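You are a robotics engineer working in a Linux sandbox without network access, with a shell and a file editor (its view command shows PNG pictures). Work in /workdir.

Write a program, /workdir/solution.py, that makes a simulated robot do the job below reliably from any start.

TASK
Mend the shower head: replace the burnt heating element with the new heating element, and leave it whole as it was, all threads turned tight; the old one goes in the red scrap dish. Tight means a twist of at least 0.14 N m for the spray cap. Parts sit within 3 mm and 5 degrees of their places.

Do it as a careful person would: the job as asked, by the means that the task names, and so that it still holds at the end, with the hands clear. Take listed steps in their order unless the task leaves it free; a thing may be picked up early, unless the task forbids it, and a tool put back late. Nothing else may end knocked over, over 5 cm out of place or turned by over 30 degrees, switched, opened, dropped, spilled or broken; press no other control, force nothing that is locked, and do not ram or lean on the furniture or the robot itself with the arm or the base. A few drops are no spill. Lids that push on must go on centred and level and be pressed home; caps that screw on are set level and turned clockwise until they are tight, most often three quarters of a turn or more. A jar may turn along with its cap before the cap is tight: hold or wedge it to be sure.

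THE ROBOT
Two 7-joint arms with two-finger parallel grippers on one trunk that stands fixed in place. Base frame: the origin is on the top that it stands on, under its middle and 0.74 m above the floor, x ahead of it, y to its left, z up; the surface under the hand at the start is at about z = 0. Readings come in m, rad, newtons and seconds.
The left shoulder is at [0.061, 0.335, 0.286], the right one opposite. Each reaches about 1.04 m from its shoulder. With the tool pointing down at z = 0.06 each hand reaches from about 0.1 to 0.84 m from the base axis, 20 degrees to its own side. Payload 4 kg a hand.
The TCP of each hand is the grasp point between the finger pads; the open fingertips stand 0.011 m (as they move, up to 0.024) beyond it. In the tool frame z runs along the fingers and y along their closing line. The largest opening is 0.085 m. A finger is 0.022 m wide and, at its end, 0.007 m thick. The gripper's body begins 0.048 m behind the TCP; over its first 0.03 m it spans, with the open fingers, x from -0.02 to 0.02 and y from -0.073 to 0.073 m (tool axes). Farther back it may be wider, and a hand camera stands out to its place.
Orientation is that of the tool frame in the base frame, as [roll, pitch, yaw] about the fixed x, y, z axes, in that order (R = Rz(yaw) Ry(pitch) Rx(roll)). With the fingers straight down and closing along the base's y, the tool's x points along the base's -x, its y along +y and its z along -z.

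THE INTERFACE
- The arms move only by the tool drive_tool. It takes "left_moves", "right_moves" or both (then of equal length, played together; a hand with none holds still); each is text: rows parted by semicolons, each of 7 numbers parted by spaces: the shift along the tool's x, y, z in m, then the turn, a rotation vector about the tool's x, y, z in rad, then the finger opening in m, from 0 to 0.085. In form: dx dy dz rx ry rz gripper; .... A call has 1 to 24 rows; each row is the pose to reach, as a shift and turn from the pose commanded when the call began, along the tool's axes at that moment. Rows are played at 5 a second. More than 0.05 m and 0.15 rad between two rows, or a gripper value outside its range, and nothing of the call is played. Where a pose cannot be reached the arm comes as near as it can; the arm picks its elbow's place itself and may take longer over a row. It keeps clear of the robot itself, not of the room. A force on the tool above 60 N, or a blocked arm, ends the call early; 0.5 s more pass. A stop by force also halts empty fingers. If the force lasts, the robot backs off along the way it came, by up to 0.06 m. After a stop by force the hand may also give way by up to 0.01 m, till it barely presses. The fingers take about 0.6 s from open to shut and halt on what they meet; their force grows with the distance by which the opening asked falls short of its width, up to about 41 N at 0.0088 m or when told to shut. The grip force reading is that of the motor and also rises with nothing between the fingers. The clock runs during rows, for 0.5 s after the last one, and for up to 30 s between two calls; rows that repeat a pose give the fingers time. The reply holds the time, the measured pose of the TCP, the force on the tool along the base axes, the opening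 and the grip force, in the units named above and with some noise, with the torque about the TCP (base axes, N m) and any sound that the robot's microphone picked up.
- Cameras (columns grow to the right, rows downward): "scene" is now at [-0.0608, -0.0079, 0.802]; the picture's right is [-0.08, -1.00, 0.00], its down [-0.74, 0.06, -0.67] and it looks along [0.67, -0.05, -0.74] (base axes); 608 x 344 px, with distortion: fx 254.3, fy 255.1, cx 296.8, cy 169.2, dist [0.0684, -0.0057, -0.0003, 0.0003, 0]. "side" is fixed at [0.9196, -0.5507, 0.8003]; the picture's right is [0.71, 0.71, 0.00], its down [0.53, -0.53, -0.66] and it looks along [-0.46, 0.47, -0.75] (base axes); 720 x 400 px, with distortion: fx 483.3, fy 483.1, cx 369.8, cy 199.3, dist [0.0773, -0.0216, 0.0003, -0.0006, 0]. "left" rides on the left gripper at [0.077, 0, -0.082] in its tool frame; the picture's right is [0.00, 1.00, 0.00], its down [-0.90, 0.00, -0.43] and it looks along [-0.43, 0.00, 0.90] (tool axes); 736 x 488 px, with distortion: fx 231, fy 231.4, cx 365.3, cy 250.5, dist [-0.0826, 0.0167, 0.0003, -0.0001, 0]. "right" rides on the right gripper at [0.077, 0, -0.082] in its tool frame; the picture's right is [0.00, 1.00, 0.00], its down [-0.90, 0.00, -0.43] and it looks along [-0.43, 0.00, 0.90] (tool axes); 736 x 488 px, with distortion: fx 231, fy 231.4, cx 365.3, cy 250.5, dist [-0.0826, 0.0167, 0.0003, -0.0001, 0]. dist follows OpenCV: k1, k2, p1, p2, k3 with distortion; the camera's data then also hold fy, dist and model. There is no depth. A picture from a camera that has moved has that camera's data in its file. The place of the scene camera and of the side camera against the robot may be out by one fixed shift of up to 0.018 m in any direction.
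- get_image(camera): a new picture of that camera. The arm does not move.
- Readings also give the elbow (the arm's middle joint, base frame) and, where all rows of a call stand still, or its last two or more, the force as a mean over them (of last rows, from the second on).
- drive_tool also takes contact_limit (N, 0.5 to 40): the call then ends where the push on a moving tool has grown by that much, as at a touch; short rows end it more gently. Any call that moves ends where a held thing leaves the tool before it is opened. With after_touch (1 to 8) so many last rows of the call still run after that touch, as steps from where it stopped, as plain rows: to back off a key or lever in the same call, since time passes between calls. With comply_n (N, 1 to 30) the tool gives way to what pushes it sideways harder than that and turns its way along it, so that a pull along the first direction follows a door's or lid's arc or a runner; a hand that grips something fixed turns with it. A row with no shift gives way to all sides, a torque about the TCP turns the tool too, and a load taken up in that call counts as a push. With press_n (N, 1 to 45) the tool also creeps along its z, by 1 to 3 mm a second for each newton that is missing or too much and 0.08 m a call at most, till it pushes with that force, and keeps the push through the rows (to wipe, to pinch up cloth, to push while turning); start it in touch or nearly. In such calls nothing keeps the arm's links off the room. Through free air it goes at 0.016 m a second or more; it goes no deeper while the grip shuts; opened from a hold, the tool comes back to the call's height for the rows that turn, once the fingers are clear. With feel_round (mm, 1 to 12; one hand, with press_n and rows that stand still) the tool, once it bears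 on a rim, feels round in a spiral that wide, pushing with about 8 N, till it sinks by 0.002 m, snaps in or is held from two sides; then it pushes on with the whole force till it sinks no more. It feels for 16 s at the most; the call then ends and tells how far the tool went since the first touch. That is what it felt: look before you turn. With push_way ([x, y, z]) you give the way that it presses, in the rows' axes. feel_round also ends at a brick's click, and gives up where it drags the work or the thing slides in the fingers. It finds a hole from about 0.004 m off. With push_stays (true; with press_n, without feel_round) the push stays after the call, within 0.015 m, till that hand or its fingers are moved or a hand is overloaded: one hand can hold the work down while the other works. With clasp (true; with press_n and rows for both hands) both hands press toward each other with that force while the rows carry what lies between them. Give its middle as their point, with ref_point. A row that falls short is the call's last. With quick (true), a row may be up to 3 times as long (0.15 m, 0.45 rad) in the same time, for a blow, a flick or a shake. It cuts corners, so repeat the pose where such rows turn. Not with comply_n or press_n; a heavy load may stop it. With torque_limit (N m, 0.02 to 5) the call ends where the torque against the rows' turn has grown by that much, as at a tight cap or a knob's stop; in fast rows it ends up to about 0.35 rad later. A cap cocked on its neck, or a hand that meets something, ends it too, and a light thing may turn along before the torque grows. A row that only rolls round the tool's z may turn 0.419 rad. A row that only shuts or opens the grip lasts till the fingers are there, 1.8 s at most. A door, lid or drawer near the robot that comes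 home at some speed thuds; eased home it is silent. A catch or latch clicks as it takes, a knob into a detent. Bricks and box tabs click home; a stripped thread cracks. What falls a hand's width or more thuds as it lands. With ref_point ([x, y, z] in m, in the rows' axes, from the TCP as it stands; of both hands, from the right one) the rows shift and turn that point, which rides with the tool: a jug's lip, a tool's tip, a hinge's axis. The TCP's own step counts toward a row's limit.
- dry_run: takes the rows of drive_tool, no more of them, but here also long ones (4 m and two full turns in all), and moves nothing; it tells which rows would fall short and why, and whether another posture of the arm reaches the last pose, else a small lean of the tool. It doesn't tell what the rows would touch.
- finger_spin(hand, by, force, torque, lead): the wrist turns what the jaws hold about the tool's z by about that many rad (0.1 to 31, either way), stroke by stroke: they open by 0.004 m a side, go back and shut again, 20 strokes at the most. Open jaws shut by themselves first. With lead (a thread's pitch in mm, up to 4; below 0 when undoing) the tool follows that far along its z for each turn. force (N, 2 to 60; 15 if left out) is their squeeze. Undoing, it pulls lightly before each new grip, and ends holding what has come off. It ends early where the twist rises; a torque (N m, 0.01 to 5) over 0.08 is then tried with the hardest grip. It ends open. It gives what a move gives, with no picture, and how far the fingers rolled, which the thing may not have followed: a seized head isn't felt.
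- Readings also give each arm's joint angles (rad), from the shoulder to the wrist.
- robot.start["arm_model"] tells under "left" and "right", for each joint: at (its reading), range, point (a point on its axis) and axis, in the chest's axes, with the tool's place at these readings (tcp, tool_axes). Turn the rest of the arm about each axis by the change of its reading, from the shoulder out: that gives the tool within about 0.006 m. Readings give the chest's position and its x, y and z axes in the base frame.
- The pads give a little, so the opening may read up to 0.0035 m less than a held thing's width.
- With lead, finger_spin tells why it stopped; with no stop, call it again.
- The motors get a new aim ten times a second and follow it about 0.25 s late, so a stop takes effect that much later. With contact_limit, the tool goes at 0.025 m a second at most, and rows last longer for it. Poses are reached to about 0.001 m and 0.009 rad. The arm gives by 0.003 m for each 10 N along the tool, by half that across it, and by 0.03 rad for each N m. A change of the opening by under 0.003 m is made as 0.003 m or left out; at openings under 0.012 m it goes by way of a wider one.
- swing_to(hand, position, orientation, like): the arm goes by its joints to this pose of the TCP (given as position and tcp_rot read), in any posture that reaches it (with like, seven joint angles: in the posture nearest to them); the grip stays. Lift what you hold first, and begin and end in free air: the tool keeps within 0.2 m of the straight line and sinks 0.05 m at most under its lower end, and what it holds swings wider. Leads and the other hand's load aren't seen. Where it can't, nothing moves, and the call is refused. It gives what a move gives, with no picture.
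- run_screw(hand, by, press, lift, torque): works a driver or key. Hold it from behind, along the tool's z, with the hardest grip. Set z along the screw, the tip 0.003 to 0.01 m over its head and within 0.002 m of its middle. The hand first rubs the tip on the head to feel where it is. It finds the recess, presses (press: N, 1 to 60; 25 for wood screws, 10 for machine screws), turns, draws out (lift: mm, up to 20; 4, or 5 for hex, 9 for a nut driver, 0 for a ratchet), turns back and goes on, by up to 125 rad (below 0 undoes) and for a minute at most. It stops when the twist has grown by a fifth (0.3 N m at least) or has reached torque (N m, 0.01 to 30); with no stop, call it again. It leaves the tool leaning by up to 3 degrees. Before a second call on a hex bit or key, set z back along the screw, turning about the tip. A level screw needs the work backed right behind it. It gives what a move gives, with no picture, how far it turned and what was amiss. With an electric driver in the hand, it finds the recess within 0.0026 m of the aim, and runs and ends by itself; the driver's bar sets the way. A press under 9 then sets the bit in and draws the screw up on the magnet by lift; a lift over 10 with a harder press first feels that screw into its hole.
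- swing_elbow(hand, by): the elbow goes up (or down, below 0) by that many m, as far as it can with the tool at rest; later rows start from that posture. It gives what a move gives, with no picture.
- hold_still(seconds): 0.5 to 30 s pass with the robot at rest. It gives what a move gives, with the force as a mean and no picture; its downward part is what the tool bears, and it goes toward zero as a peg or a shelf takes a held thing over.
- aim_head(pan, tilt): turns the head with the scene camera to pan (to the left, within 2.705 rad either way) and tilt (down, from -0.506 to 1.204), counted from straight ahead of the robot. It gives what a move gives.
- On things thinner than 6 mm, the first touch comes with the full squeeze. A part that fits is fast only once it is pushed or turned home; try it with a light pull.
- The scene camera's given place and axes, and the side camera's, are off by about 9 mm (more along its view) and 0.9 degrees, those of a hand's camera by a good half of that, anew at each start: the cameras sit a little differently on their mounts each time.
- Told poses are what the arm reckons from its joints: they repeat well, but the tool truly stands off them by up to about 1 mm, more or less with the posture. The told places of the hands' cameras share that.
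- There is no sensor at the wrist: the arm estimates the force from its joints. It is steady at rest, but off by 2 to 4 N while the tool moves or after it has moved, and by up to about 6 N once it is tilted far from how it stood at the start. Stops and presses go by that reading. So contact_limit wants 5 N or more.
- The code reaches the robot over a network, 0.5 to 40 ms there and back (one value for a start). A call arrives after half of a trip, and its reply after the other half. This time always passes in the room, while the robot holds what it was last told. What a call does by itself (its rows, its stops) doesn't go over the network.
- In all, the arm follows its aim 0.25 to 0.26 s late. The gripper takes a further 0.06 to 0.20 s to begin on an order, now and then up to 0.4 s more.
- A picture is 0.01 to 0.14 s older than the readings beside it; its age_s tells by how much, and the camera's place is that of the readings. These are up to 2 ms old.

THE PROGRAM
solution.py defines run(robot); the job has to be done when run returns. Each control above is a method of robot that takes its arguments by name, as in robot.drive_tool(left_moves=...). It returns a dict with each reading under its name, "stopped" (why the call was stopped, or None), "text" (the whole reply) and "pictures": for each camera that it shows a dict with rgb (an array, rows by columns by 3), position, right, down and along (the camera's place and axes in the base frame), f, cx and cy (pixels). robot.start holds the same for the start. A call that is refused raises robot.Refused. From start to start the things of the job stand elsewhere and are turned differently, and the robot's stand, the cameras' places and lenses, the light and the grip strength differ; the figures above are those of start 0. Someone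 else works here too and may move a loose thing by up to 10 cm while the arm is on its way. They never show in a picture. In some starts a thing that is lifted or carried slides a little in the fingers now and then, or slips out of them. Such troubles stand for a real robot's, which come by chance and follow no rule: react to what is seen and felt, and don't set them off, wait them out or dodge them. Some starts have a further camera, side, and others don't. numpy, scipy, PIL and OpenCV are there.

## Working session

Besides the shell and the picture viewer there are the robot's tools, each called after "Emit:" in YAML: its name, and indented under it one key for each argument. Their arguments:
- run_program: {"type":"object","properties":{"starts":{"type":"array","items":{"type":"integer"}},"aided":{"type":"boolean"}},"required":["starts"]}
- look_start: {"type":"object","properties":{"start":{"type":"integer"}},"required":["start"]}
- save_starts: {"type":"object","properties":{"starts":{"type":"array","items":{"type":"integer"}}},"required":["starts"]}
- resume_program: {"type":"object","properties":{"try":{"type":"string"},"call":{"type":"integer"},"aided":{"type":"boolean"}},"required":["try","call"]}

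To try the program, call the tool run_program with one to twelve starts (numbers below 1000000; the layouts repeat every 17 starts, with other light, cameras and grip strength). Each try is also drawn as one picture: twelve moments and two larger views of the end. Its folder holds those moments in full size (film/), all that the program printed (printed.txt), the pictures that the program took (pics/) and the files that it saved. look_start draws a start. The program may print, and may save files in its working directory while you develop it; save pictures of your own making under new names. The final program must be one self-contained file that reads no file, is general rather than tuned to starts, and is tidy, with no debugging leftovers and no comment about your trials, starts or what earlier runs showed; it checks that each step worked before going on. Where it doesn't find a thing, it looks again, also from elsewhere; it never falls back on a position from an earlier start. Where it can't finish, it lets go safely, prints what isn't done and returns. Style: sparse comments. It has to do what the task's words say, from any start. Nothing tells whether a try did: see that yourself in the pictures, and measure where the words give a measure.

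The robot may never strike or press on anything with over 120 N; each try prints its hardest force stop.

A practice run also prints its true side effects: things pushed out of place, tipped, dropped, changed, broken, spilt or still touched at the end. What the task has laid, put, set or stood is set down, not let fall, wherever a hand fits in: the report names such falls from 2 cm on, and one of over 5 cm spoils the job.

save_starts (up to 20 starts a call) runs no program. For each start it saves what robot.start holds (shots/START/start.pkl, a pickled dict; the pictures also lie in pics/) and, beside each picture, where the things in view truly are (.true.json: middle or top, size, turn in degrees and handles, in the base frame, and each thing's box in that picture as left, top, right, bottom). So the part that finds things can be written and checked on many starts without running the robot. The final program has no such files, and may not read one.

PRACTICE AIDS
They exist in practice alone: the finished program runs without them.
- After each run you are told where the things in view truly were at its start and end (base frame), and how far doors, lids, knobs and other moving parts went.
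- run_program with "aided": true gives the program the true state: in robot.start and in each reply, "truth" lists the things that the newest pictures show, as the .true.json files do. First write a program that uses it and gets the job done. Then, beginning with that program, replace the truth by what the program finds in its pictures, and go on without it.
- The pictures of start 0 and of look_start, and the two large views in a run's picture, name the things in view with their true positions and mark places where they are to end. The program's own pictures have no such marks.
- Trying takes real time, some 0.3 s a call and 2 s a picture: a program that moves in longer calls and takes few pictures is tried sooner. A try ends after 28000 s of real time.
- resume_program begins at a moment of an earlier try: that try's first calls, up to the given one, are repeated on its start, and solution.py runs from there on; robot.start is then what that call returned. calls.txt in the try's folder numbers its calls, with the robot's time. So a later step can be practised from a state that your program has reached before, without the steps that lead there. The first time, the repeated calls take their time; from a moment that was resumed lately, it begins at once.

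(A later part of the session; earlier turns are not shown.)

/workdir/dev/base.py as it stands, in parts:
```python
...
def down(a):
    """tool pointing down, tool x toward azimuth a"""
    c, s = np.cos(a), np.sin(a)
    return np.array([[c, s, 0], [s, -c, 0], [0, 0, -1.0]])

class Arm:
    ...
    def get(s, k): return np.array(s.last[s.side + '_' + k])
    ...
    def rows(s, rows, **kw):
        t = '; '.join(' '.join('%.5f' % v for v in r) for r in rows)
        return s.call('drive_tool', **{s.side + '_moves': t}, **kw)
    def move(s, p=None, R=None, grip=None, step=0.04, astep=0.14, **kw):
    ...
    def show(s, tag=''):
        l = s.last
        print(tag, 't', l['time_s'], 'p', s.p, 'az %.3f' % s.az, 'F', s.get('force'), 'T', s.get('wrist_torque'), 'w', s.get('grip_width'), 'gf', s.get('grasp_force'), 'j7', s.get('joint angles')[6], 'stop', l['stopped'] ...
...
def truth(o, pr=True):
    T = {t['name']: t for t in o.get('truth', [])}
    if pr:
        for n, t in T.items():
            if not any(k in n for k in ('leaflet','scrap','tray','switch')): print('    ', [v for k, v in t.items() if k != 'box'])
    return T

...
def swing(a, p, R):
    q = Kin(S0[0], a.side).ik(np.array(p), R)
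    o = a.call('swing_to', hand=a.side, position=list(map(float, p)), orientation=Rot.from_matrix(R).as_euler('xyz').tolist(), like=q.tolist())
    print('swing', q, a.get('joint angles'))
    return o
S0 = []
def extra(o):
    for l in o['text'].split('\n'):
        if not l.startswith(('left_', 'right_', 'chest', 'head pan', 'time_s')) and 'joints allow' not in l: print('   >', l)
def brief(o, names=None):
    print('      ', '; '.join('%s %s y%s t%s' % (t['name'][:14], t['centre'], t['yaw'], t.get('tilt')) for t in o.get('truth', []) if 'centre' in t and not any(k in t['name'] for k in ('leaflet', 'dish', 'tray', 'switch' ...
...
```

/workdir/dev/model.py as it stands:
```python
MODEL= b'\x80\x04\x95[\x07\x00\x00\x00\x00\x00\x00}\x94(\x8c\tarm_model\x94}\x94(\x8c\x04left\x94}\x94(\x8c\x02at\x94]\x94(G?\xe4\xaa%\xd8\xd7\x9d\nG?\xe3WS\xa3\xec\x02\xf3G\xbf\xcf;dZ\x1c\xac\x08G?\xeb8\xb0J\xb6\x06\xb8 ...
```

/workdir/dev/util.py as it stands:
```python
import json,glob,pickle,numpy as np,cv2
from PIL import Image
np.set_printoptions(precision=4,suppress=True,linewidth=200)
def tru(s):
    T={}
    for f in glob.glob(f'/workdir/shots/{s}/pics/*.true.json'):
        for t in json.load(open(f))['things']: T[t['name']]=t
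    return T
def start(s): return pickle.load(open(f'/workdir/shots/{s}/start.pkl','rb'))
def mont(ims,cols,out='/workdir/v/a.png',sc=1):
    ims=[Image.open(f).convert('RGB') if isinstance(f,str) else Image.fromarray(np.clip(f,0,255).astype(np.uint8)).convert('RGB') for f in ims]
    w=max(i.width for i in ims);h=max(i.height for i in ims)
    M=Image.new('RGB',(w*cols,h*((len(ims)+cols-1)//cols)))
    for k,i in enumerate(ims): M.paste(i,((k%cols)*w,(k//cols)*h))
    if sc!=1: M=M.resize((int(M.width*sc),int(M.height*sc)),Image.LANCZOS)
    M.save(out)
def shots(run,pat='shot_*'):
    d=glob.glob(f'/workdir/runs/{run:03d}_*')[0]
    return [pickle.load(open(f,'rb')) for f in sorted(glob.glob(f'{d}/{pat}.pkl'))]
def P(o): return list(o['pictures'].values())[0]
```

Emit:
resume_program:
  try: "013_start16"
  call: 133
  aided: true

```text
start 16: the program ran to its end; ended at 214 s after 27 calls; force stops 0; side effects: shower old is still touched; picture: runs/014_start16/film.png
truly, at the start (base frame, m): shower body middle [0.426, -0.212, 0.033], turned 49.0 degrees; new heating element middle [0.662, -0.285, 0.026], turned -3.0 degrees; spray cap middle [0.441, -0.195, 0.084], turned 49.0 degrees; shower scrap top [0.22, -0.218, 0.004], turned -1.0 degrees; shower leaflet middle [0.468, 0.157, 0.133], turned 4.0 degrees; small green tray middle [0.662, -0.285, 0.006], turned -3.0 degrees; red scrap dish middle [0.22, -0.218, 0.013], turned -1.0 degrees
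truly, at the end (base frame, m): shower body middle [0.431, -0.219, 0.033], turned 52.0 degrees; baffle disc middle [0.43, -0.061, 0.008], turned 53.0 degrees; new heating element middle [0.662, -0.285, 0.026], turned -3.0 degrees; heating chamber middle [0.331, -0.28, 0.029], turned 55.0 degrees; spray cap middle [0.3, -0.051, 0.028], turned -6.0 degrees; burnt heating element middle [0.443, -0.201, 0.074], turned 54.0 degrees; shower scrap top [0.22, -0.218, 0.004], turned -1.0 degrees; red scrap dish middle [0.22, -0.218, 0.013], turned -1.0 degrees; small green tray middle [0.662, -0.285, 0.006], turned -3.0 degrees; shower leaflet middle [0.468, 0.157, 0.133], turned 4.0 degrees
 t 193.7 p [ 0.3301 -0.2795  0.0536] az 0.007 F [0.4 0.8 0.2] T [-0.08  0.01 -0.09] w 0.0432 gf 47.3 j7 -0.127 stop stopped in row 1 (right hand): the force on the tool changed by as much as was asked; the commanded pose now lies on the row's line, as far along as the tool got
       shower body [0.429, -0.22, 0.033] y54.0 t0; heating chambe [0.33, -0.28, 0.029] y55.0 t1
     ['shower body', [0.429, -0.22, 0.033], [0.205, 0.12, 0.065], 54.0, 0, [0.0, 0.065]]
     ['baffle disc', [0.43, -0.061, 0.008], [0.084, 0.084, 0.016], 53.0, 0, [0.0, 0.016]]
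     ['new heating element', [0.662, -0.285, 0.026], [0.024, 0.016, 0.043], -3.0, 0, [0.004, 0.047]]
     ['heating chamber', [0.331, -0.28, 0.029], [0.044, 0.044, 0.057], 55.0, 0, [0.0, 0.057]]
     ['spray cap', [0.3, -0.051, 0.028], [0.12, 0.12, 0.056], -6.0, 0, [0.0, 0.056]]
     ['burnt heating element', [0.443, -0.202, 0.058], [0.024, 0.016, 0.043], 54.0, 0, [0.036, 0.079]]
 t 204.7 p [ 0.4431 -0.2017  0.0894] az 0.944 F [0.  0.7 1.3] T [ 0.09  0.01 -0.1 ] w 0.0141 gf 47.4 j7 0.456 stop None
[ 0.4428 -0.2017  0.0903] [ 0.1  0.1 -2.3] L [-0.9  2.   2.5]
       shower body [0.429, -0.22, 0.033] y54.0 t0; burnt heating  [0.443, -0.202, 0.059] y54.0 t0
[ 0.443  -0.2018  0.0924] [ 0.8  0.4 -2.9] L [-0.9  2.   2.4]
       shower body [0.429, -0.22, 0.036] y54.0 t0; burnt heating  [0.443, -0.202, 0.061] y54.0 t0
[ 0.4429 -0.2021  0.094 ] [ 0.7  0.1 -3.4] L [-0.9  3.   3.4]
       shower body [0.429, -0.221, 0.037] y54.0 t0; burnt heating  [0.443, -0.202, 0.062] y54.0 t0
[ 0.4428 -0.2022  0.096 ] [ 1.7 -1.3 -5.6] L [-1.8  4.2  5. ]
       shower body [0.429, -0.221, 0.039] y54.0 t1; burnt heating  [0.443, -0.202, 0.064] y54.0 t0
[ 0.4429 -0.2018  0.0971] [ 2.1 -1.7 -7.5] L [-1.9  4.9  6.5]
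       shower body [0.429, -0.221, 0.04] y54.0 t1; burnt heating  [0.443, -0.202, 0.065] y54.0 t1
[ 0.443  -0.2018  0.1016] [0.9 1.2 0.5] L [-0.7  2.6  0.9]
       shower body [0.431, -0.219, 0.033] y52.0 t0; burnt heating  [0.443, -0.202, 0.07] y54.0 t0
   > heard: pop
[ 0.4433 -0.2016  0.1036] [0.5 0.2 0.6] L [-0.8  2.7  0.8]
       shower body [0.431, -0.219, 0.033] y52.0 t0; burnt heating  [0.443, -0.201, 0.072] y54.0 t0
[ 0.4431 -0.2014  0.1055] [ 0.2  0.6 -0.2] L [-0.7  2.8  0.8]
       shower body [0.431, -0.219, 0.033] y52.0 t0; burnt heating  [0.443, -0.201, 0.074] y54.0 t0
```

```bash
cd /workdir/dev; head -9 ../runs/014_start16/printed.txt | cut -c1-160; tail -30 ../runs/014_start16/calls.txt | tr '\n' ';' | sed 's/ s / /g;s/drive_tool/d/g'; python3 -c "
from util import *
S=shots(14)
mont([P(S[i])['rgb'][170:370,240:480] for i in range(6)],3,sc=2)
"
```

```text
 t 193.7 p [ 0.3301 -0.2795  0.0536] az 0.007 F [0.4 0.8 0.2] T [-0.08  0.01 -0.09] w 0.0432 gf 47.3 j7 -0.127 stop stopped in row 1 (right hand): the force on 
       shower body [0.429, -0.22, 0.033] y54.0 t0; heating chambe [0.33, -0.28, 0.029] y55.0 t1
     ['shower body', [0.429, -0.22, 0.033], [0.205, 0.12, 0.065], 54.0, 0, [0.0, 0.065]]
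     ['baffle disc', [0.43, -0.061, 0.008], [0.084, 0.084, 0.016], 53.0, 0, [0.0, 0.016]]
     ['new heating element', [0.662, -0.285, 0.026], [0.024, 0.016, 0.043], -3.0, 0, [0.004, 0.047]]
     ['heating chamber', [0.331, -0.28, 0.029], [0.044, 0.044, 0.057], 55.0, 0, [0.0, 0.057]]
     ['spray cap', [0.3, -0.051, 0.028], [0.12, 0.12, 0.056], -6.0, 0, [0.0, 0.056]]
     ['burnt heating element', [0.443, -0.202, 0.058], [0.024, 0.016, 0.043], 54.0, 0, [0.036, 0.079]]
 t 204.7 p [ 0.4431 -0.2017  0.0894] az 0.944 F [0.  0.7 1.3] T [ 0.09  0.01 -0.1 ] w 0.0141 gf 47.4 j7 0.456 stop None
131 187.1 d;132 188.2 d;133 189.3 d;134 190.0 d;135 191.3 d;136 192.2 d;137 193.7 d;138 194.8 d;139 195.9 d;140 195.9 get_image;141 197.5 d;142 198.2 d;143 198.2 get_image;144 199.1 d;145 202.0 d;146 202.0 get_image;147 202.9 d;148 203.6 d;149 203.6 get_image;150 204.7 d;151 204.7 get_image;152 205.8 d;153 206.9 d;154 208.1 d;155 209.2 d;156 210.3 d;157 211.4 d;158 212.5 d;159 213.6 d;160 213.6 get_image;
```

View /workdir/v/a.png

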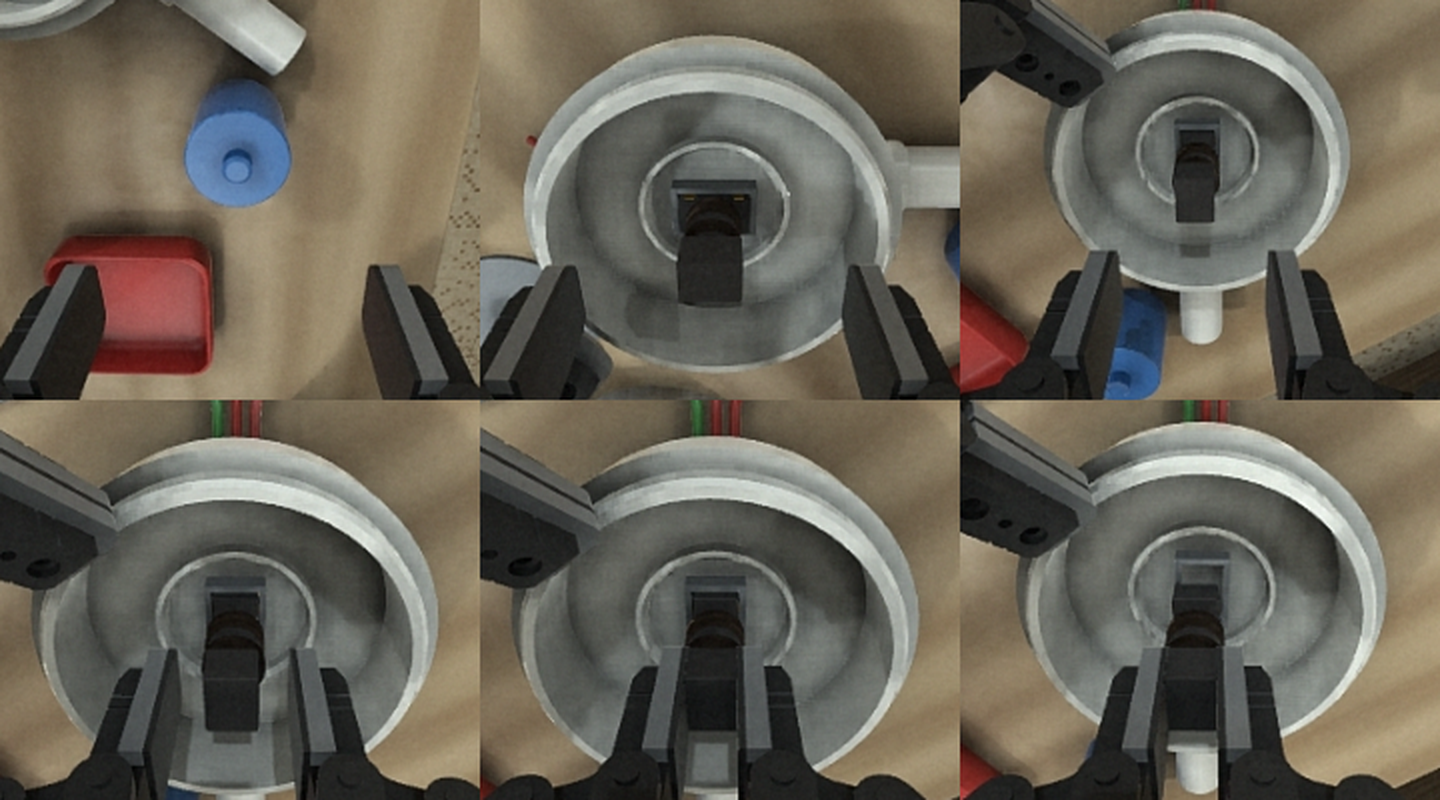

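```bash
cd /workdir/dev && cat > e7.py <<'EOF'
def axis(o):
    t = truth(o, False)['shower body']; y = np.radians(t['yaw'])
    return np.array(t['centre'][:2]) + 0.0227 * np.array([np.cos(y), np.sin(y)]), y
def sh(a, tag, N):
    print(tag, a.p, a.get('force'), [l for l in a.last['text'].split('\n') if 'heard' in l]); brief(a.last, N)
def run(robot):
    a = Arm(robot, 'right'); a.grip = 0; b = Arm(robot, 'left'); b.grip = 0
    N = ['body', 'burnt']
    b.move(b.p + [0, 0.03, 0.03]); b.move(b.p + [-0.1, 0.08, 0.25]); a.last = b.last
    c, y = axis(a.last)
    ux = np.array([np.cos(y), np.sin(y)]); uy = np.array([-ux[1], ux[0]])
    for d in (0.003*ux, -0.003*ux, 0.002*ux, -0.002*ux, 0.002*uy, -0.002*uy, 0*ux):
        c, y = axis(a.last)
        a.move([*(c+d), 0.104], down(y)); a.move([*(c+d), 0.104], down(y))
        a.move([*(c+d), 0.088], down(y), step=0.002, contact_limit=5); sh(a, str(d), N)
    for f in (4, 8, 12, 16):
        a.rows([[0]*7]*5, press_n=f); sh(a, f, N)
    a.move(grip=0.04); a.move([*c, 0.15], grip=0.07)
    N = ['body', 'cham']
    p = truth(a.last, False)['heating chamber']['centre'][:2]
    a.move([*p, 0.15], down(0)); a.move([*p, 0.054]); a.move([*p, 0.054], down(0)); a.move(grip=0); a.move([*p, 0.15])
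    c, y = axis(a.last); a.move([*c, 0.15])
    for d in (0.003*ux, -0.003*ux, 0.002*ux, -0.002*ux, 0*ux):
        c, y = axis(a.last)
        a.move([*(c+d), 0.104], down(0)); a.move([*(c+d), 0.104], down(0))
        a.move([*(c+d), 0.088], down(0), step=0.002, contact_limit=5); sh(a, str(d), N)
    for f in (4, 8, 12, 16, 20, 25):
        a.rows([[0]*7]*5, press_n=f); sh(a, f, N)
    a.move(grip=0.07); a.move([*c, 0.15], grip=0.07)
EOF
cat base.py model.py e7.py > ../solution.py
```

```text
(no output)
```

Emit:
resume_program:
  try: "014_start16"
  call: 159
  aided: true

```text
start 16: the program ran to its end; ended at 288 s after 58 calls; force stops 0; side effects: none; picture: runs/015_start16/film.png
truly, at the start (base frame, m): shower body middle [0.426, -0.212, 0.033], turned 49.0 degrees; new heating element middle [0.662, -0.285, 0.026], turned -3.0 degrees; spray cap middle [0.441, -0.195, 0.084], turned 49.0 degrees; shower scrap top [0.22, -0.218, 0.004], turned -1.0 degrees; shower leaflet middle [0.468, 0.157, 0.133], turned 4.0 degrees; small green tray middle [0.662, -0.285, 0.006], turned -3.0 degrees; red scrap dish middle [0.22, -0.218, 0.013], turned -1.0 degrees
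truly, at the end (base frame, m): shower body middle [0.432, -0.218, 0.033], turned 53.0 degrees; baffle disc middle [0.43, -0.061, 0.008], turned 53.0 degrees; new heating element middle [0.662, -0.285, 0.026], turned -3.0 degrees; heating chamber middle [0.446, -0.2, 0.066], turned 56.0 degrees; spray cap middle [0.3, -0.051, 0.028], turned -6.0 degrees; burnt heating element middle [0.445, -0.2, 0.059], turned 54.0 degrees; shower scrap top [0.22, -0.218, 0.004], turned -1.0 degrees; red scrap dish middle [0.22, -0.218, 0.013], turned -1.0 degrees; small green tray middle [0.662, -0.285, 0.006], turned -3.0 degrees; shower leaflet middle [0.468, 0.157, 0.133], turned 4.0 degrees
      shower body [0.431, -0.219, 0.033] y52.0 t0; burnt heating  [0.446, -0.203, 0.065] y52.0 t0
[0. 0.] [ 0.4454 -0.2011  0.095 ] [-0.6  0.3  0.2] []
       shower body [0.431, -0.219, 0.033] y52.0 t0; burnt heating  [0.445, -0.201, 0.063] y52.0 t0
4 [ 0.4455 -0.2013  0.0905] [-0.2  1.4  3.8] []
       shower body [0.431, -0.219, 0.033] y52.0 t0; burnt heating  [0.446, -0.201, 0.059] y52.0 t0
8 [ 0.4456 -0.2013  0.0904] [-1.5  1.2  8.2] []
       shower body [0.431, -0.219, 0.033] y52.0 t0; burnt heating  [0.446, -0.201, 0.059] y52.0 t0
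12 [ 0.4456 -0.2012  0.0904] [-2.1  0.8 10.6] []
       shower body [0.431, -0.219, 0.033] y52.0 t0; burnt heating  [0.446, -0.201, 0.059] y52.0 t0
16 [ 0.4457 -0.2012  0.0903] [-3.2  0.5 15. ] []
       shower body [0.431, -0.219, 0.033] y52.0 t0; burnt heating  [0.446, -0.201, 0.059] y52.0 t0
[0.0018 0.0024] [ 0.4465 -0.1988  0.092 ] [ 0.4 -0.7  1.3] []
       shower body [0.432, -0.218, 0.033] y52.0 t0; heating chambe [0.446, -0.2, 0.066] y55.0 t1
[-0.0018 -0.0024] [ 0.4447 -0.2029  0.0974] [1.4 0.8 2.3] []
       shower body [0.432, -0.218, 0.033] y52.0 t0; heating chambe [0.444, -0.204, 0.072] y56.0 t0
[0.0012 0.0016] [ 0.4474 -0.1986  0.0918] [0.6 0.7 1.5] []
       shower body [0.432, -0.217, 0.033] y53.0 t0; heating chambe [0.447, -0.199, 0.066] y55.0 t0
[-0.0012 -0.0016] [ 0.4449 -0.2001  0.0975] [-0.1  1.8  1.6] []
       shower body [0.432, -0.217, 0.033] y53.0 t0; heating chambe [0.444, -0.201, 0.072] y55.0 t0
[0. 0.] [ 0.4463 -0.1993  0.0919] [0.6 0.5 1.6] []
       shower body [0.432, -0.218, 0.033] y53.0 t0; heating chambe [0.446, -0.2, 0.066] y55.0 t0
4 [ 0.4464 -0.1993  0.0918] [0.4 0.4 3.5] []
       shower body [0.432, -0.218, 0.033] y53.0 t0; heating chambe [0.446, -0.2, 0.066] y55.0 t0
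8 [ 0.4465 -0.1994  0.0918] [-0.8 -0.1  7.9] []
       shower body [0.432, -0.218, 0.033] y53.0 t0; heating chambe [0.446, -0.2, 0.066] y55.0 t0
12 [ 0.4466 -0.1994  0.0917] [-1.7 -0.5 12.3] []
       shower body [0.432, -0.218, 0.033] y53.0 t0; heating chambe [0.446, -0.2, 0.066] y55.0 t0
16 [ 0.4467 -0.1994  0.0917] [-2.5 -0.6 14.8] []
       shower body [0.432, -0.218, 0.033] y53.0 t0; heating chambe [0.446, -0.2, 0.066] y55.0 t0
20 [ 0.4466 -0.1993  0.0916] [-2.6 -1.1 18.6] []
       shower body [0.432, -0.218, 0.033] y53.0 t0; heating chambe [0.446, -0.2, 0.066] y55.0 t0
25 [ 0.4469 -0.1992  0.0915] [-3.9 -1.7 24.4] []
       shower body [0.432, -0.218, 0.033] y53.0 t0; heating chambe [0.446, -0.2, 0.065] y55.0 t0
```

```bash
cd /workdir/dev; head -14 ../runs/015_start16/printed.txt | cut -c1-160; tail -1 ../runs/015_start16/calls.txt
```

```text
[0.0018 0.0024] [ 0.4466 -0.1983  0.0962] [-1.6  0.8 -0.3] []
       shower body [0.431, -0.219, 0.033] y52.0 t0; burnt heating  [0.447, -0.198, 0.065] y52.0 t0
[-0.0018 -0.0024] [ 0.4436 -0.2035  0.0963] [-0.1  0.3  1. ] []
       shower body [0.431, -0.219, 0.033] y52.0 t0; burnt heating  [0.444, -0.204, 0.065] y52.0 t0
[0.0012 0.0016] [ 0.4468 -0.2     0.0962] [1.5 1.2 1.7] []
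       shower body [0.431, -0.219, 0.033] y52.0 t0; burnt heating  [0.447, -0.2, 0.065] y52.0 t0
[-0.0012 -0.0016] [ 0.4438 -0.2032  0.0964] [0.7 1.  1.2] []
       shower body [0.431, -0.219, 0.033] y52.0 t0; burnt heating  [0.444, -0.203, 0.065] y52.0 t0
[-0.0016  0.0012] [ 0.4433 -0.1999  0.0965] [0.7 0.2 0.1] []
       shower body [0.431, -0.219, 0.033] y52.0 t0; burnt heating  [0.444, -0.2, 0.065] y52.0 t1
[ 0.0016 -0.0012] [ 0.4463 -0.2028  0.0962] [-0.5  0.8  0.3] []
       shower body [0.431, -0.219, 0.033] y52.0 t0; burnt heating  [0.446, -0.203, 0.065] y52.0 t0
[0. 0.] [ 0.4454 -0.2011  0.095 ] [-0.6  0.3  0.2] []
       shower body [0.431, -0.219, 0.033] y52.0 t0; burnt heating  [0.445, -0.201, 0.063] y52.0 t0
217 288.1 s drive_tool
```

```bash
cd /workdir/dev && python3 - <<'EOF'
s=open('e7.py').read()
open('h7.py','w').write(s[:s.index('def run')])
EOF
cat > e8.py <<'EOF'
def run(robot):
    a = Arm(robot, 'right'); a.grip = 0
    N = ['burnt']
    c, y = axis(a.last)
    for f in (19, 22, 25, 28, 32, 36, 40, 45):
        a.rows([[0]*7]*5, press_n=f); sh(a, f, N)
        if 'heard' in a.last['text']: break
    a.rows([[0,0,-0.006,0,0,0,0],[0,0,-0.014,0,0,0,0]]); sh(a, 'lift', ['body', 'burnt']); a.rows([[0]*7]*5, press_n=4)
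    a.move(grip=0.04); a.move([*c, 0.15], grip=0.07)
    N = ['cham']
    p = truth(a.last, False)['heating chamber']['centre'][:2]
    a.move([*p, 0.15], down(0)); a.move([*p, 0.054]); a.move([*p, 0.054], down(0)); a.move(grip=0); a.move([*p, 0.15])
    c, y = axis(a.last); a.move([*c, 0.15])
    d = np.array([-0.002, -0.001])
    a.move([*(c+d), 0.104], down(0)); a.move([*(c+d), 0.099], down(0))
    a.rows([[0]*7]*5, press_n=10, feel_round=4); sh(a, 'feel', ['body', 'cham']); extra(a.last); print(a.last['time_s'])
    for f in (22, 25, 28, 32, 36, 40, 45):
        a.rows([[0]*7]*5, press_n=f); sh(a, f, N)
        if 'heard' in a.last['text']: break
    a.rows([[0,0,-0.006,0,0,0,0],[0,0,-0.018,0,0,0,0]]); sh(a, 'lift', ['body', 'cham']); a.rows([[0]*7]*5, press_n=4)
    a.move(grip=0.07); a.move([*c, 0.15], grip=0.07)
EOF
cat base.py model.py h7.py e8.py > ../solution.py
```

```text
(no output)
```

Emit:
resume_program:
  try: "015_start16"
  call: 186
  aided: true

```text
start 16: the program ran to its end; ended at 274 s after 20 calls; force stops 0; side effects: none; picture: runs/016_start16/film.png
truly, at the start (base frame, m): shower body middle [0.426, -0.212, 0.033], turned 49.0 degrees; new heating element middle [0.662, -0.285, 0.026], turned -3.0 degrees; spray cap middle [0.441, -0.195, 0.084], turned 49.0 degrees; shower scrap top [0.22, -0.218, 0.004], turned -1.0 degrees; shower leaflet middle [0.468, 0.157, 0.133], turned 4.0 degrees; small green tray middle [0.662, -0.285, 0.006], turned -3.0 degrees; red scrap dish middle [0.22, -0.218, 0.013], turned -1.0 degrees
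truly, at the end (base frame, m): shower body middle [0.43, -0.224, 0.033], turned 52.0 degrees; baffle disc middle [0.43, -0.061, 0.008], turned 53.0 degrees; new heating element middle [0.662, -0.285, 0.026], turned -3.0 degrees; heating chamber middle [0.444, -0.206, 0.065], turned 56.0 degrees; spray cap middle [0.3, -0.051, 0.028], turned -6.0 degrees; burnt heating element middle [0.444, -0.206, 0.058], turned 52.0 degrees; shower scrap top [0.22, -0.218, 0.004], turned -1.0 degrees; red scrap dish middle [0.22, -0.218, 0.013], turned -1.0 degrees; small green tray middle [0.662, -0.285, 0.006], turned -3.0 degrees; shower leaflet middle [0.468, 0.157, 0.133], turned 4.0 degrees
19 [ 0.4457 -0.2011  0.0892] [-4.4 -0.2 19.5] ['heard: snap']
       burnt heating  [0.446, -0.201, 0.058] y52.0 t0
lift [ 0.445  -0.2006  0.0943] [-0.1  0.7 -3.1] []
       shower body [0.431, -0.218, 0.037] y52.0 t0; burnt heating  [0.445, -0.2, 0.062] y52.0 t0
feel [ 0.4439 -0.2051  0.0917] [1.  1.4 2.2] []
       shower body [0.43, -0.224, 0.033] y52.0 t0; heating chambe [0.444, -0.206, 0.066] y56.0 t0
   > the right tool went since the first touch: [0.0003, -0.0029, -0.0058]
   > stopped in row 5 (right hand): it sank and bears again, or is held from two sides; the commanded pose is now the measured one
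266.3
22 [ 0.4448 -0.2051  0.0911] [-2.4 -0.8 21.3] []
       heating chambe [0.445, -0.206, 0.066] y56.0 t0
25 [ 0.4444 -0.2052  0.0903] [-5.2 -0.9 26.1] ['heard: snap']
       heating chambe [0.444, -0.206, 0.065] y56.0 t0
lift [ 0.4444 -0.2052  0.0962] [-0.2  0.6 -3.8] []
       shower body [0.43, -0.224, 0.038] y52.0 t0; heating chambe [0.444, -0.206, 0.07] y56.0 t0
```

```bash
cd /workdir/dev && tail -1 ../runs/016_start16/calls.txt; cat > e9.py <<'EOF'
def run(robot):
    a = Arm(robot, 'right'); a.grip = 0.04
    N = ['cham', 'disc']
    ux = np.array([1., 0])
    p = truth(a.last, False)['baffle disc']['centre'][:2]
    a.move([*p, 0.15], down(0)); a.move([*p, 0.03]); a.move([*p, 0.029], down(0)); a.move(grip=0); a.move([*p, 0.15])
    c, y = axis(a.last); a.move([*c, 0.15])
    for d in (0.003*ux, -0.003*ux, 0.002*ux, -0.002*ux, 0*ux):
        c, y = axis(a.last)
        a.move([*a.p[:2], 0.128]); a.move([*(c+d), 0.128], down(0)); a.move([*(c+d), 0.126], down(0))
        a.move([*(c+d), 0.11], down(0), step=0.002, contact_limit=5); sh(a, str(d), N)
    a.move(grip=0.04); a.move([*c, 0.19], grip=0.07)
    p = truth(a.last, False)['spray cap']['centre'][:2]
    a.move([*p, 0.19], down(2.9)); a.move([*p, 0.062]); a.move([*p, 0.061], down(2.9)); a.move(grip=0); a.move([*p, 0.18]); a.move([*c, 0.18])
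    N = ['body', 'cap']
    for d in (0.004*ux, -0.004*ux, 0.002*ux, -0.002*ux, 0*ux):
        c, y = axis(a.last)
        a.move([*a.p[:2], 0.135]); a.move([*(c+d), 0.135], down(2.9)); a.move([*(c+d), 0.132], down(2.9))
        a.move([*(c+d), 0.11], down(2.9), step=0.002, contact_limit=5); sh(a, str(d), N)
    for j in range(3):
        for k in range(4):
            a.rows([[0]*7]*3+[[0,0,0,0,0,0.13*j,0] for j in range(1,11)], press_n=10); a.show(); brief(a.last, N); extra(a.last)
            if axis(a.last)[1] < y - 0.1: return
        a.move(grip=0.06); a.move([*c, 0.125], down(0.3)); a.move([*c, 0.12], down(2.9)); a.move([*c, 0.12], down(2.9)); a.move(grip=0)
EOF
cat base.py model.py h7.py e9.py > ../solution.py
```

```text
206 274.2 s drive_tool
```

Emit:
resume_program:
  try: "016_start16"
  call: 206
  aided: true

```text
start 16: the program ran to its end; ended at 410 s after 81 calls; force stops 0; side effects: shower disc is still touched; picture: runs/017_start16/film.png
truly, at the start (base frame, m): shower body middle [0.426, -0.212, 0.033], turned 49.0 degrees; new heating element middle [0.662, -0.285, 0.026], turned -3.0 degrees; spray cap middle [0.441, -0.195, 0.084], turned 49.0 degrees; shower scrap top [0.22, -0.218, 0.004], turned -1.0 degrees; shower leaflet middle [0.468, 0.157, 0.133], turned 4.0 degrees; small green tray middle [0.662, -0.285, 0.006], turned -3.0 degrees; red scrap dish middle [0.22, -0.218, 0.013], turned -1.0 degrees
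truly, at the end (base frame, m): shower body middle [0.431, -0.224, 0.033], turned 49.0 degrees; baffle disc middle [0.446, -0.208, 0.092], turned 164.0 degrees; new heating element middle [0.662, -0.285, 0.026], turned -3.0 degrees; heating chamber middle [0.446, -0.207, 0.065], turned 52.0 degrees; spray cap middle [0.3, -0.051, 0.028], turned -6.0 degrees; burnt heating element middle [0.446, -0.207, 0.058], turned 48.0 degrees; shower scrap top [0.22, -0.218, 0.004], turned -1.0 degrees; red scrap dish middle [0.22, -0.218, 0.013], turned -1.0 degrees; small green tray middle [0.662, -0.285, 0.006], turned -3.0 degrees; shower leaflet middle [0.468, 0.157, 0.133], turned 4.0 degrees
T [0.01 0.12 0.03] w 0.0 gf 37.8 j7 1.112 stop None
       shower body [0.431, -0.225, 0.033] y52.0 t0; spray cap [0.3, -0.051, 0.028] y-6.0 t0
 t 342.7 p [ 0.4467 -0.207   0.1244] az 0.306 F [-0.7  0.5  9.2] T [-0.42  0.25 -0.16] w 0.0 gf 37.8 j7 0.044 stop None
       shower body [0.431, -0.225, 0.033] y52.0 t0; spray cap [0.3, -0.051, 0.028] y-6.0 t0
 t 345.8 p [ 0.4466 -0.2069  0.1244] az -0.997 F [-0.8 -1.  11. ] T [-0.07  0.01  0.02] w 0.0 gf 38.2 j7 -1.037 stop None
       shower body [0.431, -0.225, 0.033] y52.0 t0; spray cap [0.3, -0.051, 0.028] y-6.0 t0
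 t 348.9 p [ 0.4469 -0.2076  0.1242] az -2.299 F [ 1.  -0.5  8.4] T [-0.22  0.18 -0.11] w 0.0 gf 37.5 j7 -2.101 stop None
       shower body [0.431, -0.225, 0.033] y52.0 t0; spray cap [0.3, -0.051, 0.028] y-6.0 t0
 t 364.0 p [ 0.4458 -0.2075  0.12  ] az 1.601 F [ 1.1 -2.3 11.6] T [ 0.02  0.51 -0.04] w 0.0216 gf 47.7 j7 1.093 stop None
       shower body [0.43, -0.226, 0.033] y52.0 t0; spray cap [0.3, -0.051, 0.028] y-6.0 t0
 t 367.1 p [ 0.4456 -0.2067  0.12  ] az 0.304 F [-1.4 -0.3  9. ] T [0.36 0.24 0.05] w 0.0216 gf 48.2 j7 0.03 stop None
       shower body [0.431, -0.225, 0.033] y51.0 t0; spray cap [0.3, -0.051, 0.028] y-6.0 t0
 t 370.2 p [ 0.4459 -0.2065  0.12  ] az -0.997 F [1.  1.2 8.7] T [ 0.13  0.1  -0.04] w 0.0216 gf 48.3 j7 -1.044 stop None
       shower body [0.431, -0.225, 0.033] y51.0 t0; spray cap [0.3, -0.051, 0.028] y-6.0 t0
 t 373.3 p [ 0.4465 -0.2069  0.1201] az -2.300 F [-0.3  1.   9.1] T [-0.25  0.11  0.03] w 0.0216 gf 47.9 j7 -2.107 stop None
       shower body [0.431, -0.225, 0.033] y51.0 t0; spray cap [0.3, -0.051, 0.028] y-6.0 t0
 t 388.6 p [ 0.4457 -0.2063  0.1195] az 1.602 F [2.2 0.6 9.2] T [-0.07  0.61 -0.08] w 0.0221 gf 47.6 j7 1.08 stop None
       shower body [0.431, -0.225, 0.033] y51.0 t0; spray cap [0.3, -0.051, 0.028] y-6.0 t0
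 t 391.7 p [ 0.4472 -0.2062  0.1194] az 0.306 F [-0.2  2.3  8.3] T [-0.29  0.05 -0.01] w 0.0221 gf 47.8 j7 0.016 stop None
       shower body [0.431, -0.225, 0.033] y51.0 t0; spray cap [0.3, -0.051, 0.028] y-6.0 t0
 t 394.8 p [ 0.4465 -0.2078  0.1193] az -0.998 F [-0.9 -1.3  9.8] T [ 0.11 -0.06 -0.02] w 0.0216 gf 48.2 j7 -1.051 stop None
       shower body [0.431, -0.225, 0.033] y51.0 t0; spray cap [0.3, -0.051, 0.028] y-6.0 t0
 t 397.9 p [ 0.446  -0.2067  0.1191] az -2.300 F [-1.   0.2 11.4] T [-0.24  0.   -0.11] w 0.0216 gf 47.6 j7 -2.114 stop None
       shower body [0.431, -0.223, 0.033] y49.0 t0; spray cap [0.3, -0.051, 0.028] y-6.0 t0
```

```bash
cd /workdir/dev; head -18 ../runs/017_start16/printed.txt | cut -c1-160; tail -1 ../runs/017_start16/calls.txt
```

```text
[0.003 0.   ] [ 0.4469 -0.2057  0.1127] [-0.2  1.2  0.9] []
       baffle disc [0.446, -0.206, 0.092] y53.0 t0; heating chambe [0.446, -0.206, 0.065] y56.0 t0
[-0.003 -0.   ] [ 0.4426 -0.2061  0.1217] [-0.1  1.6  1.6] []
       baffle disc [0.443, -0.207, 0.101] y53.0 t0; heating chambe [0.446, -0.206, 0.065] y56.0 t0
[0.002 0.   ] [ 0.4485 -0.206   0.1128] [0.5 1.  2.4] []
       baffle disc [0.448, -0.206, 0.092] y53.0 t0; heating chambe [0.447, -0.206, 0.065] y56.0 t0
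[-0.002 -0.   ] [ 0.4455 -0.2058  0.1199] [1.  0.2 0.3] []
       baffle disc [0.445, -0.206, 0.099] y53.0 t0; heating chambe [0.445, -0.207, 0.065] y56.0 t0
[0. 0.] [ 0.4448 -0.2068  0.1127] [1.1 1.1 2.9] []
       baffle disc [0.444, -0.207, 0.092] y53.0 t0; heating chambe [0.445, -0.207, 0.065] y56.0 t0
[0.004 0.   ] [ 0.449  -0.2073  0.1245] [0.3 0.4 1.7] []
       shower body [0.431, -0.225, 0.033] y52.0 t0; spray cap [0.3, -0.051, 0.028] y-6.0 t0
[-0.004 -0.   ] [ 0.4418 -0.2071  0.1245] [0.6 0.4 1.3] []
       shower body [0.431, -0.225, 0.033] y52.0 t0; spray cap [0.3, -0.051, 0.028] y-6.0 t0
[0.002 0.   ] [ 0.4467 -0.2069  0.1243] [1.2 1.2 1.9] []
       shower body [0.431, -0.225, 0.033] y52.0 t0; spray cap [0.3, -0.051, 0.028] y-6.0 t0
[-0.002 -0.   ] [ 0.4435 -0.207   0.1242] [1.2 0.7 0. ] []
       shower body [0.431, -0.225, 0.033] y52.0 t0; spray cap [0.3, -0.051, 0.028] y-6.0 t0
287 409.8 s drive_tool
```

```bash
cd /workdir/dev && sed -n 233,241p ../runs/017_start16/calls.txt | tr '\n' ';'; cat > e9.py <<'EOF'
def run(robot):
    a = Arm(robot, 'right'); a.grip = 0.07
    p = truth(a.last, False)['spray cap']['centre'][:2]
    for q, R in (([*p, 0.19], down(2.9)), ([*p, 0.062], None), ([*p, 0.061], down(2.9))):
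        a.move(q, R); a.show(); extra(a.last); print(a.get('joint angles'))
EOF
cat base.py model.py h7.py e9.py > ../solution.py
```

```text
233 304.3 s drive_tool;234 305.4 s drive_tool;235 310.1 s drive_tool;236 310.8 s drive_tool;237 311.5 s drive_tool;238 312.8 s drive_tool;239 313.5 s drive_tool;240 315.9 s drive_tool;241 317.6 s drive_tool;
```

Emit:
resume_program:
  try: "017_start16"
  call: 234
  aided: true

```text
start 16: the program ran to its end; ended at 311 s after 3 calls; force stops 0; side effects: none; picture: runs/018_start16/film.png
truly, at the start (base frame, m): shower body middle [0.426, -0.212, 0.033], turned 49.0 degrees; new heating element middle [0.662, -0.285, 0.026], turned -3.0 degrees; spray cap middle [0.441, -0.195, 0.084], turned 49.0 degrees; shower scrap top [0.22, -0.218, 0.004], turned -1.0 degrees; shower leaflet middle [0.468, 0.157, 0.133], turned 4.0 degrees; small green tray middle [0.662, -0.285, 0.006], turned -3.0 degrees; red scrap dish middle [0.22, -0.218, 0.013], turned -1.0 degrees
truly, at the end (base frame, m): shower body middle [0.431, -0.225, 0.033], turned 52.0 degrees; baffle disc middle [0.444, -0.207, 0.092], turned 53.0 degrees; new heating element middle [0.662, -0.285, 0.026], turned -3.0 degrees; heating chamber middle [0.445, -0.207, 0.065], turned 56.0 degrees; spray cap middle [0.3, -0.051, 0.028], turned -6.0 degrees; shower scrap top [0.22, -0.218, 0.004], turned -1.0 degrees; red scrap dish middle [0.22, -0.218, 0.013], turned -1.0 degrees; shower leaflet middle [0.468, 0.157, 0.133], turned 4.0 degrees
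 t 310.1 p [ 0.2989 -0.0519  0.1896] az 2.897 F [-1.  -2.1 -0.1] T [ 0.48  0.05 -0.07] w 0.0707 gf 0.0 j7 1.689 stop None
[ 0.241  0.387 -0.806  1.934  0.339  0.948  1.689]
 t 310.8 p [ 0.2985 -0.0519  0.179 ] az 2.902 F [-1.4 -0.8  1.3] T [ 0.32 -0.18 -0.16] w 0.0707 gf 0.0 j7 1.665 stop None
   > right hand out of reach, approached as far as the arm can: row 1 (row 1: the arm would meet the other arm; short by 0.021 m and 0.0 rad)
[ 0.265  0.405 -0.791  1.95   0.365  0.923  1.665]
 t 311.5 p [ 0.2992 -0.0517  0.1782] az 2.902 F [-1.6 -0.7  1.9] T [ 0.25 -0.28 -0.13] w 0.0707 gf 0.1 j7 1.66 stop None
   > right hand out of reach, approached as far as the arm can: row 1 (row 1: the arm would meet the other arm; short by 0.038 m and 0.0 rad)
[ 0.269  0.405 -0.789  1.951  0.368  0.92   1.66 ]
```

```bash
cd /workdir/dev && cat > e9.py <<'EOF'
def run(robot):
    S0.append(pickle.loads(MODEL))
    a = Arm(robot, 'right'); a.grip = 0.07; b = Arm(robot, 'left')
    b.move(b.p + [0, 0, 0.1]); swing(b, [0.3, 0.45, 0.5], down(0.4))
    ux = np.array([1., 0]); c, y = axis(a.last)
    p = truth(a.last, False)['spray cap']['centre'][:2]
    a.move([*p, 0.19], down(2.9)); a.move([*p, 0.062]); a.move([*p, 0.061], down(2.9)); a.move(grip=0); a.move([*p, 0.18]); a.move([*c, 0.18])
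    N = ['body', 'cap']
    for d in (0.004*ux, -0.004*ux, 0.002*ux, -0.002*ux, 0*ux):
        c, y = axis(a.last)
        a.move([*a.p[:2], 0.135]); a.move([*(c+d), 0.135], down(2.9)); a.move([*(c+d), 0.132], down(2.9))
        a.move([*(c+d), 0.11], down(2.9), step=0.002, contact_limit=5); sh(a, str(d), N)
    for j in range(3):
        for k in range(4):
            a.rows([[0]*7]*3+[[0,0,0,0,0,0.13*j,0] for j in range(1,11)], press_n=10); a.show(); brief(a.last, N); extra(a.last)
            if axis(a.last)[1] < y - 0.1: return
        a.move(grip=0.06); a.move([*c, 0.125], down(0.3)); a.move([*c, 0.12], down(2.9)); a.move([*c, 0.12], down(2.9)); a.move(grip=0)
EOF
cat base.py model.py h7.py e9.py > ../solution.py
```

```text
(no output)
```

Emit:
resume_program:
  try: "017_start16"
  call: 234
  aided: true

```text
start 16: the program ran to its end; ended at 378 s after 41 calls; force stops 0; side effects: shower face is still touched; picture: runs/019_start16/film.png
truly, at the start (base frame, m): shower body middle [0.426, -0.212, 0.033], turned 49.0 degrees; new heating element middle [0.662, -0.285, 0.026], turned -3.0 degrees; spray cap middle [0.441, -0.195, 0.084], turned 49.0 degrees; shower scrap top [0.22, -0.218, 0.004], turned -1.0 degrees; shower leaflet middle [0.468, 0.157, 0.133], turned 4.0 degrees; small green tray middle [0.662, -0.285, 0.006], turned -3.0 degrees; red scrap dish middle [0.22, -0.218, 0.013], turned -1.0 degrees
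truly, at the end (base frame, m): shower body middle [0.423, -0.198, 0.033], turned -13.0 degrees; baffle disc middle [0.446, -0.203, 0.092], turned -12.0 degrees; new heating element middle [0.662, -0.285, 0.026], turned -3.0 degrees; heating chamber middle [0.446, -0.203, 0.065], turned -10.0 degrees; spray cap middle [0.446, -0.203, 0.084], turned 123.0 degrees; shower scrap top [0.22, -0.218, 0.004], turned -1.0 degrees; red scrap dish middle [0.22, -0.218, 0.013], turned -1.0 degrees; small green tray middle [0.662, -0.285, 0.006], turned -3.0 degrees; shower leaflet middle [0.468, 0.157, 0.133], turned 4.0 degrees; kitchen light switch middle [0.519, 0.5, 0.16], slid to -0.0 (shut 0.0, open 0.004)
truly, parts that move: kitchen light switch slides from 0 (shut) to 4 (open) mm: -0 at the start, -0 to -0 on the way, -0 at the end
] [ 0.4494 -0.2069  0.1241] [0.2 0.  1. ] []
       shower body [0.431, -0.225, 0.033] y52.0 t0; spray cap [0.448, -0.207, 0.091] y-5.0 t2
[-0.004 -0.   ] [ 0.441  -0.2068  0.1262] [0.3 0.4 0.7] []
       shower body [0.431, -0.225, 0.033] y52.0 t0; spray cap [0.441, -0.207, 0.093] y-5.0 t0
[0.002 0.   ] [ 0.4472 -0.207   0.1227] [-1.5  1.6 -0.2] []
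       shower body [0.432, -0.225, 0.033] y53.0 t1; spray cap [0.446, -0.207, 0.089] y-4.0 t1
[-0.002 -0.   ] [ 0.4444 -0.207   0.1264] [-0.4  0.8  1.5] []
       shower body [0.431, -0.222, 0.033] y53.0 t0; spray cap [0.444, -0.207, 0.093] y-4.0 t0
[0. 0.] [ 0.4448 -0.2036  0.1226] [1.2 1.7 1.8] []
       shower body [0.431, -0.222, 0.033] y54.0 t0; spray cap [0.444, -0.204, 0.089] y-4.0 t0
 t 344.2 p [ 0.4457 -0.2035  0.1218] az 1.597 F [ 0.1  0.6 10.3] T [-0.36  0.14  0.03] w 0.0432 gf 46.9 j7 1.063 stop None
       shower body [0.431, -0.222, 0.033] y52.0 t0; spray cap [0.445, -0.204, 0.088] y-78.0 t0
 t 347.3 p [ 0.4456 -0.2037  0.1212] az 0.297 F [-0.3 -0.3 10.8] T [-0.28  0.33 -0.07] w 0.0432 gf 46.7 j7 -0.003 stop None
       shower body [0.431, -0.222, 0.033] y52.0 t0; spray cap [0.445, -0.204, 0.088] y-152.0 t0
 t 350.4 p [ 0.4456 -0.2034  0.1206] az -0.998 F [-0.1 -0.4  9. ] T [-0.25  0.23 -0.09] w 0.0432 gf 47.0 j7 -1.073 stop None
       shower body [0.431, -0.222, 0.033] y52.0 t0; spray cap [0.445, -0.204, 0.087] y133.0 t0
 t 353.6 p [ 0.4456 -0.2035  0.1198] az -2.298 F [-0.1  1.   8.2] T [-0.43  0.14 -0.05] w 0.0432 gf 47.4 j7 -2.138 stop None
       shower body [0.431, -0.222, 0.033] y52.0 t0; spray cap [0.445, -0.204, 0.086] y59.0 t0
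 t 368.9 p [ 0.4457 -0.2027  0.1196] az 1.600 F [ 1.5  1.7 10.1] T [-0.1   0.36 -0.07] w 0.0435 gf 47.6 j7 1.052 stop None
       shower body [0.431, -0.223, 0.033] y52.0 t0; spray cap [0.445, -0.205, 0.086] y-15.0 t0
 t 372.0 p [ 0.4467 -0.2038  0.1189] az 0.304 F [1.8 0.5 9.6] T [ 0.02 -0.15 -0.15] w 0.0432 gf 47.2 j7 -0.007 stop None
       shower body [0.431, -0.223, 0.033] y52.0 t0; spray cap [0.445, -0.205, 0.085] y-89.0 t0
 t 375.1 p [ 0.4459 -0.2046  0.1184] az -0.998 F [ 0.8 -2.5 11.4] T [ 0.14  0.09 -0.03] w 0.0432 gf 47.4 j7 -1.077 stop None
       shower body [0.431, -0.222, 0.033] y51.0 t0; spray cap [0.445, -0.204, 0.084] y-164.0 t0
 t 378.3 p [ 0.4447 -0.2033  0.118 ] az -2.299 F [-0.7  0.2  9.4] T [-0.03 -0.07  0.03] w 0.0432 gf 46.5 j7 -2.131 stop None
       shower body [0.423, -0.198, 0.033] y-13.0 t0; spray cap [0.446, -0.203, 0.084] y123.0 t0
```

```bash
cd /workdir/dev && cat > e10.py <<'EOF'
def rel(o):
    T = truth(o, False); return T['shower body']['yaw'], (T['spray cap']['yaw'] - T['shower body']['yaw']) % 360
def run(robot):
    a = Arm(robot, 'right'); a.grip = 0
    c, y = axis(a.last)
    a.move(grip=0.06); a.move([*c, 0.125], down(0.3)); a.move([*c, 0.118], down(1.5)); a.move([*c, 0.118], down(1.5)); a.move(grip=0)
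    def turn(f, sg, n=4):
        t = []; r = []
        for k in range(n):
            a.rows([[0]*7]*3+[[0,0,0,0,0,sg*0.03*j,0] for j in range(1,4)], **({'press_n': f} if f else {})); t.append(a.get('wrist_torque')[2]); r.append(rel(a.last)); extra(a.last)
        print(f, sg, np.array(t), r, a.p[2])
    turn(2, 1); turn(2, -1); turn(8, -1, 2); turn(14, -1, 3)
    turn(20, 1, 6); turn(2, -1, 2); turn(8, -1, 2); turn(14, -1, 2); turn(20, -1, 2)
    turn(30, 1, 6); turn(8, -1, 2); turn(14, -1, 2); turn(20, -1, 2); turn(26, -1, 2)
    turn(45, 1, 6); turn(20, -1, 2); turn(30, -1, 2); turn(45, -1, 4)
    a.rows([[0]*7]*4+[[0,0,0,0,0,0.04*j,0] for j in range(1,20)], press_n=35, torque_limit=0.3); a.show(); print(rel(a.last))
EOF
cat base.py model.py h7.py e10.py > ../solution.py
```

```text
(no output)
```

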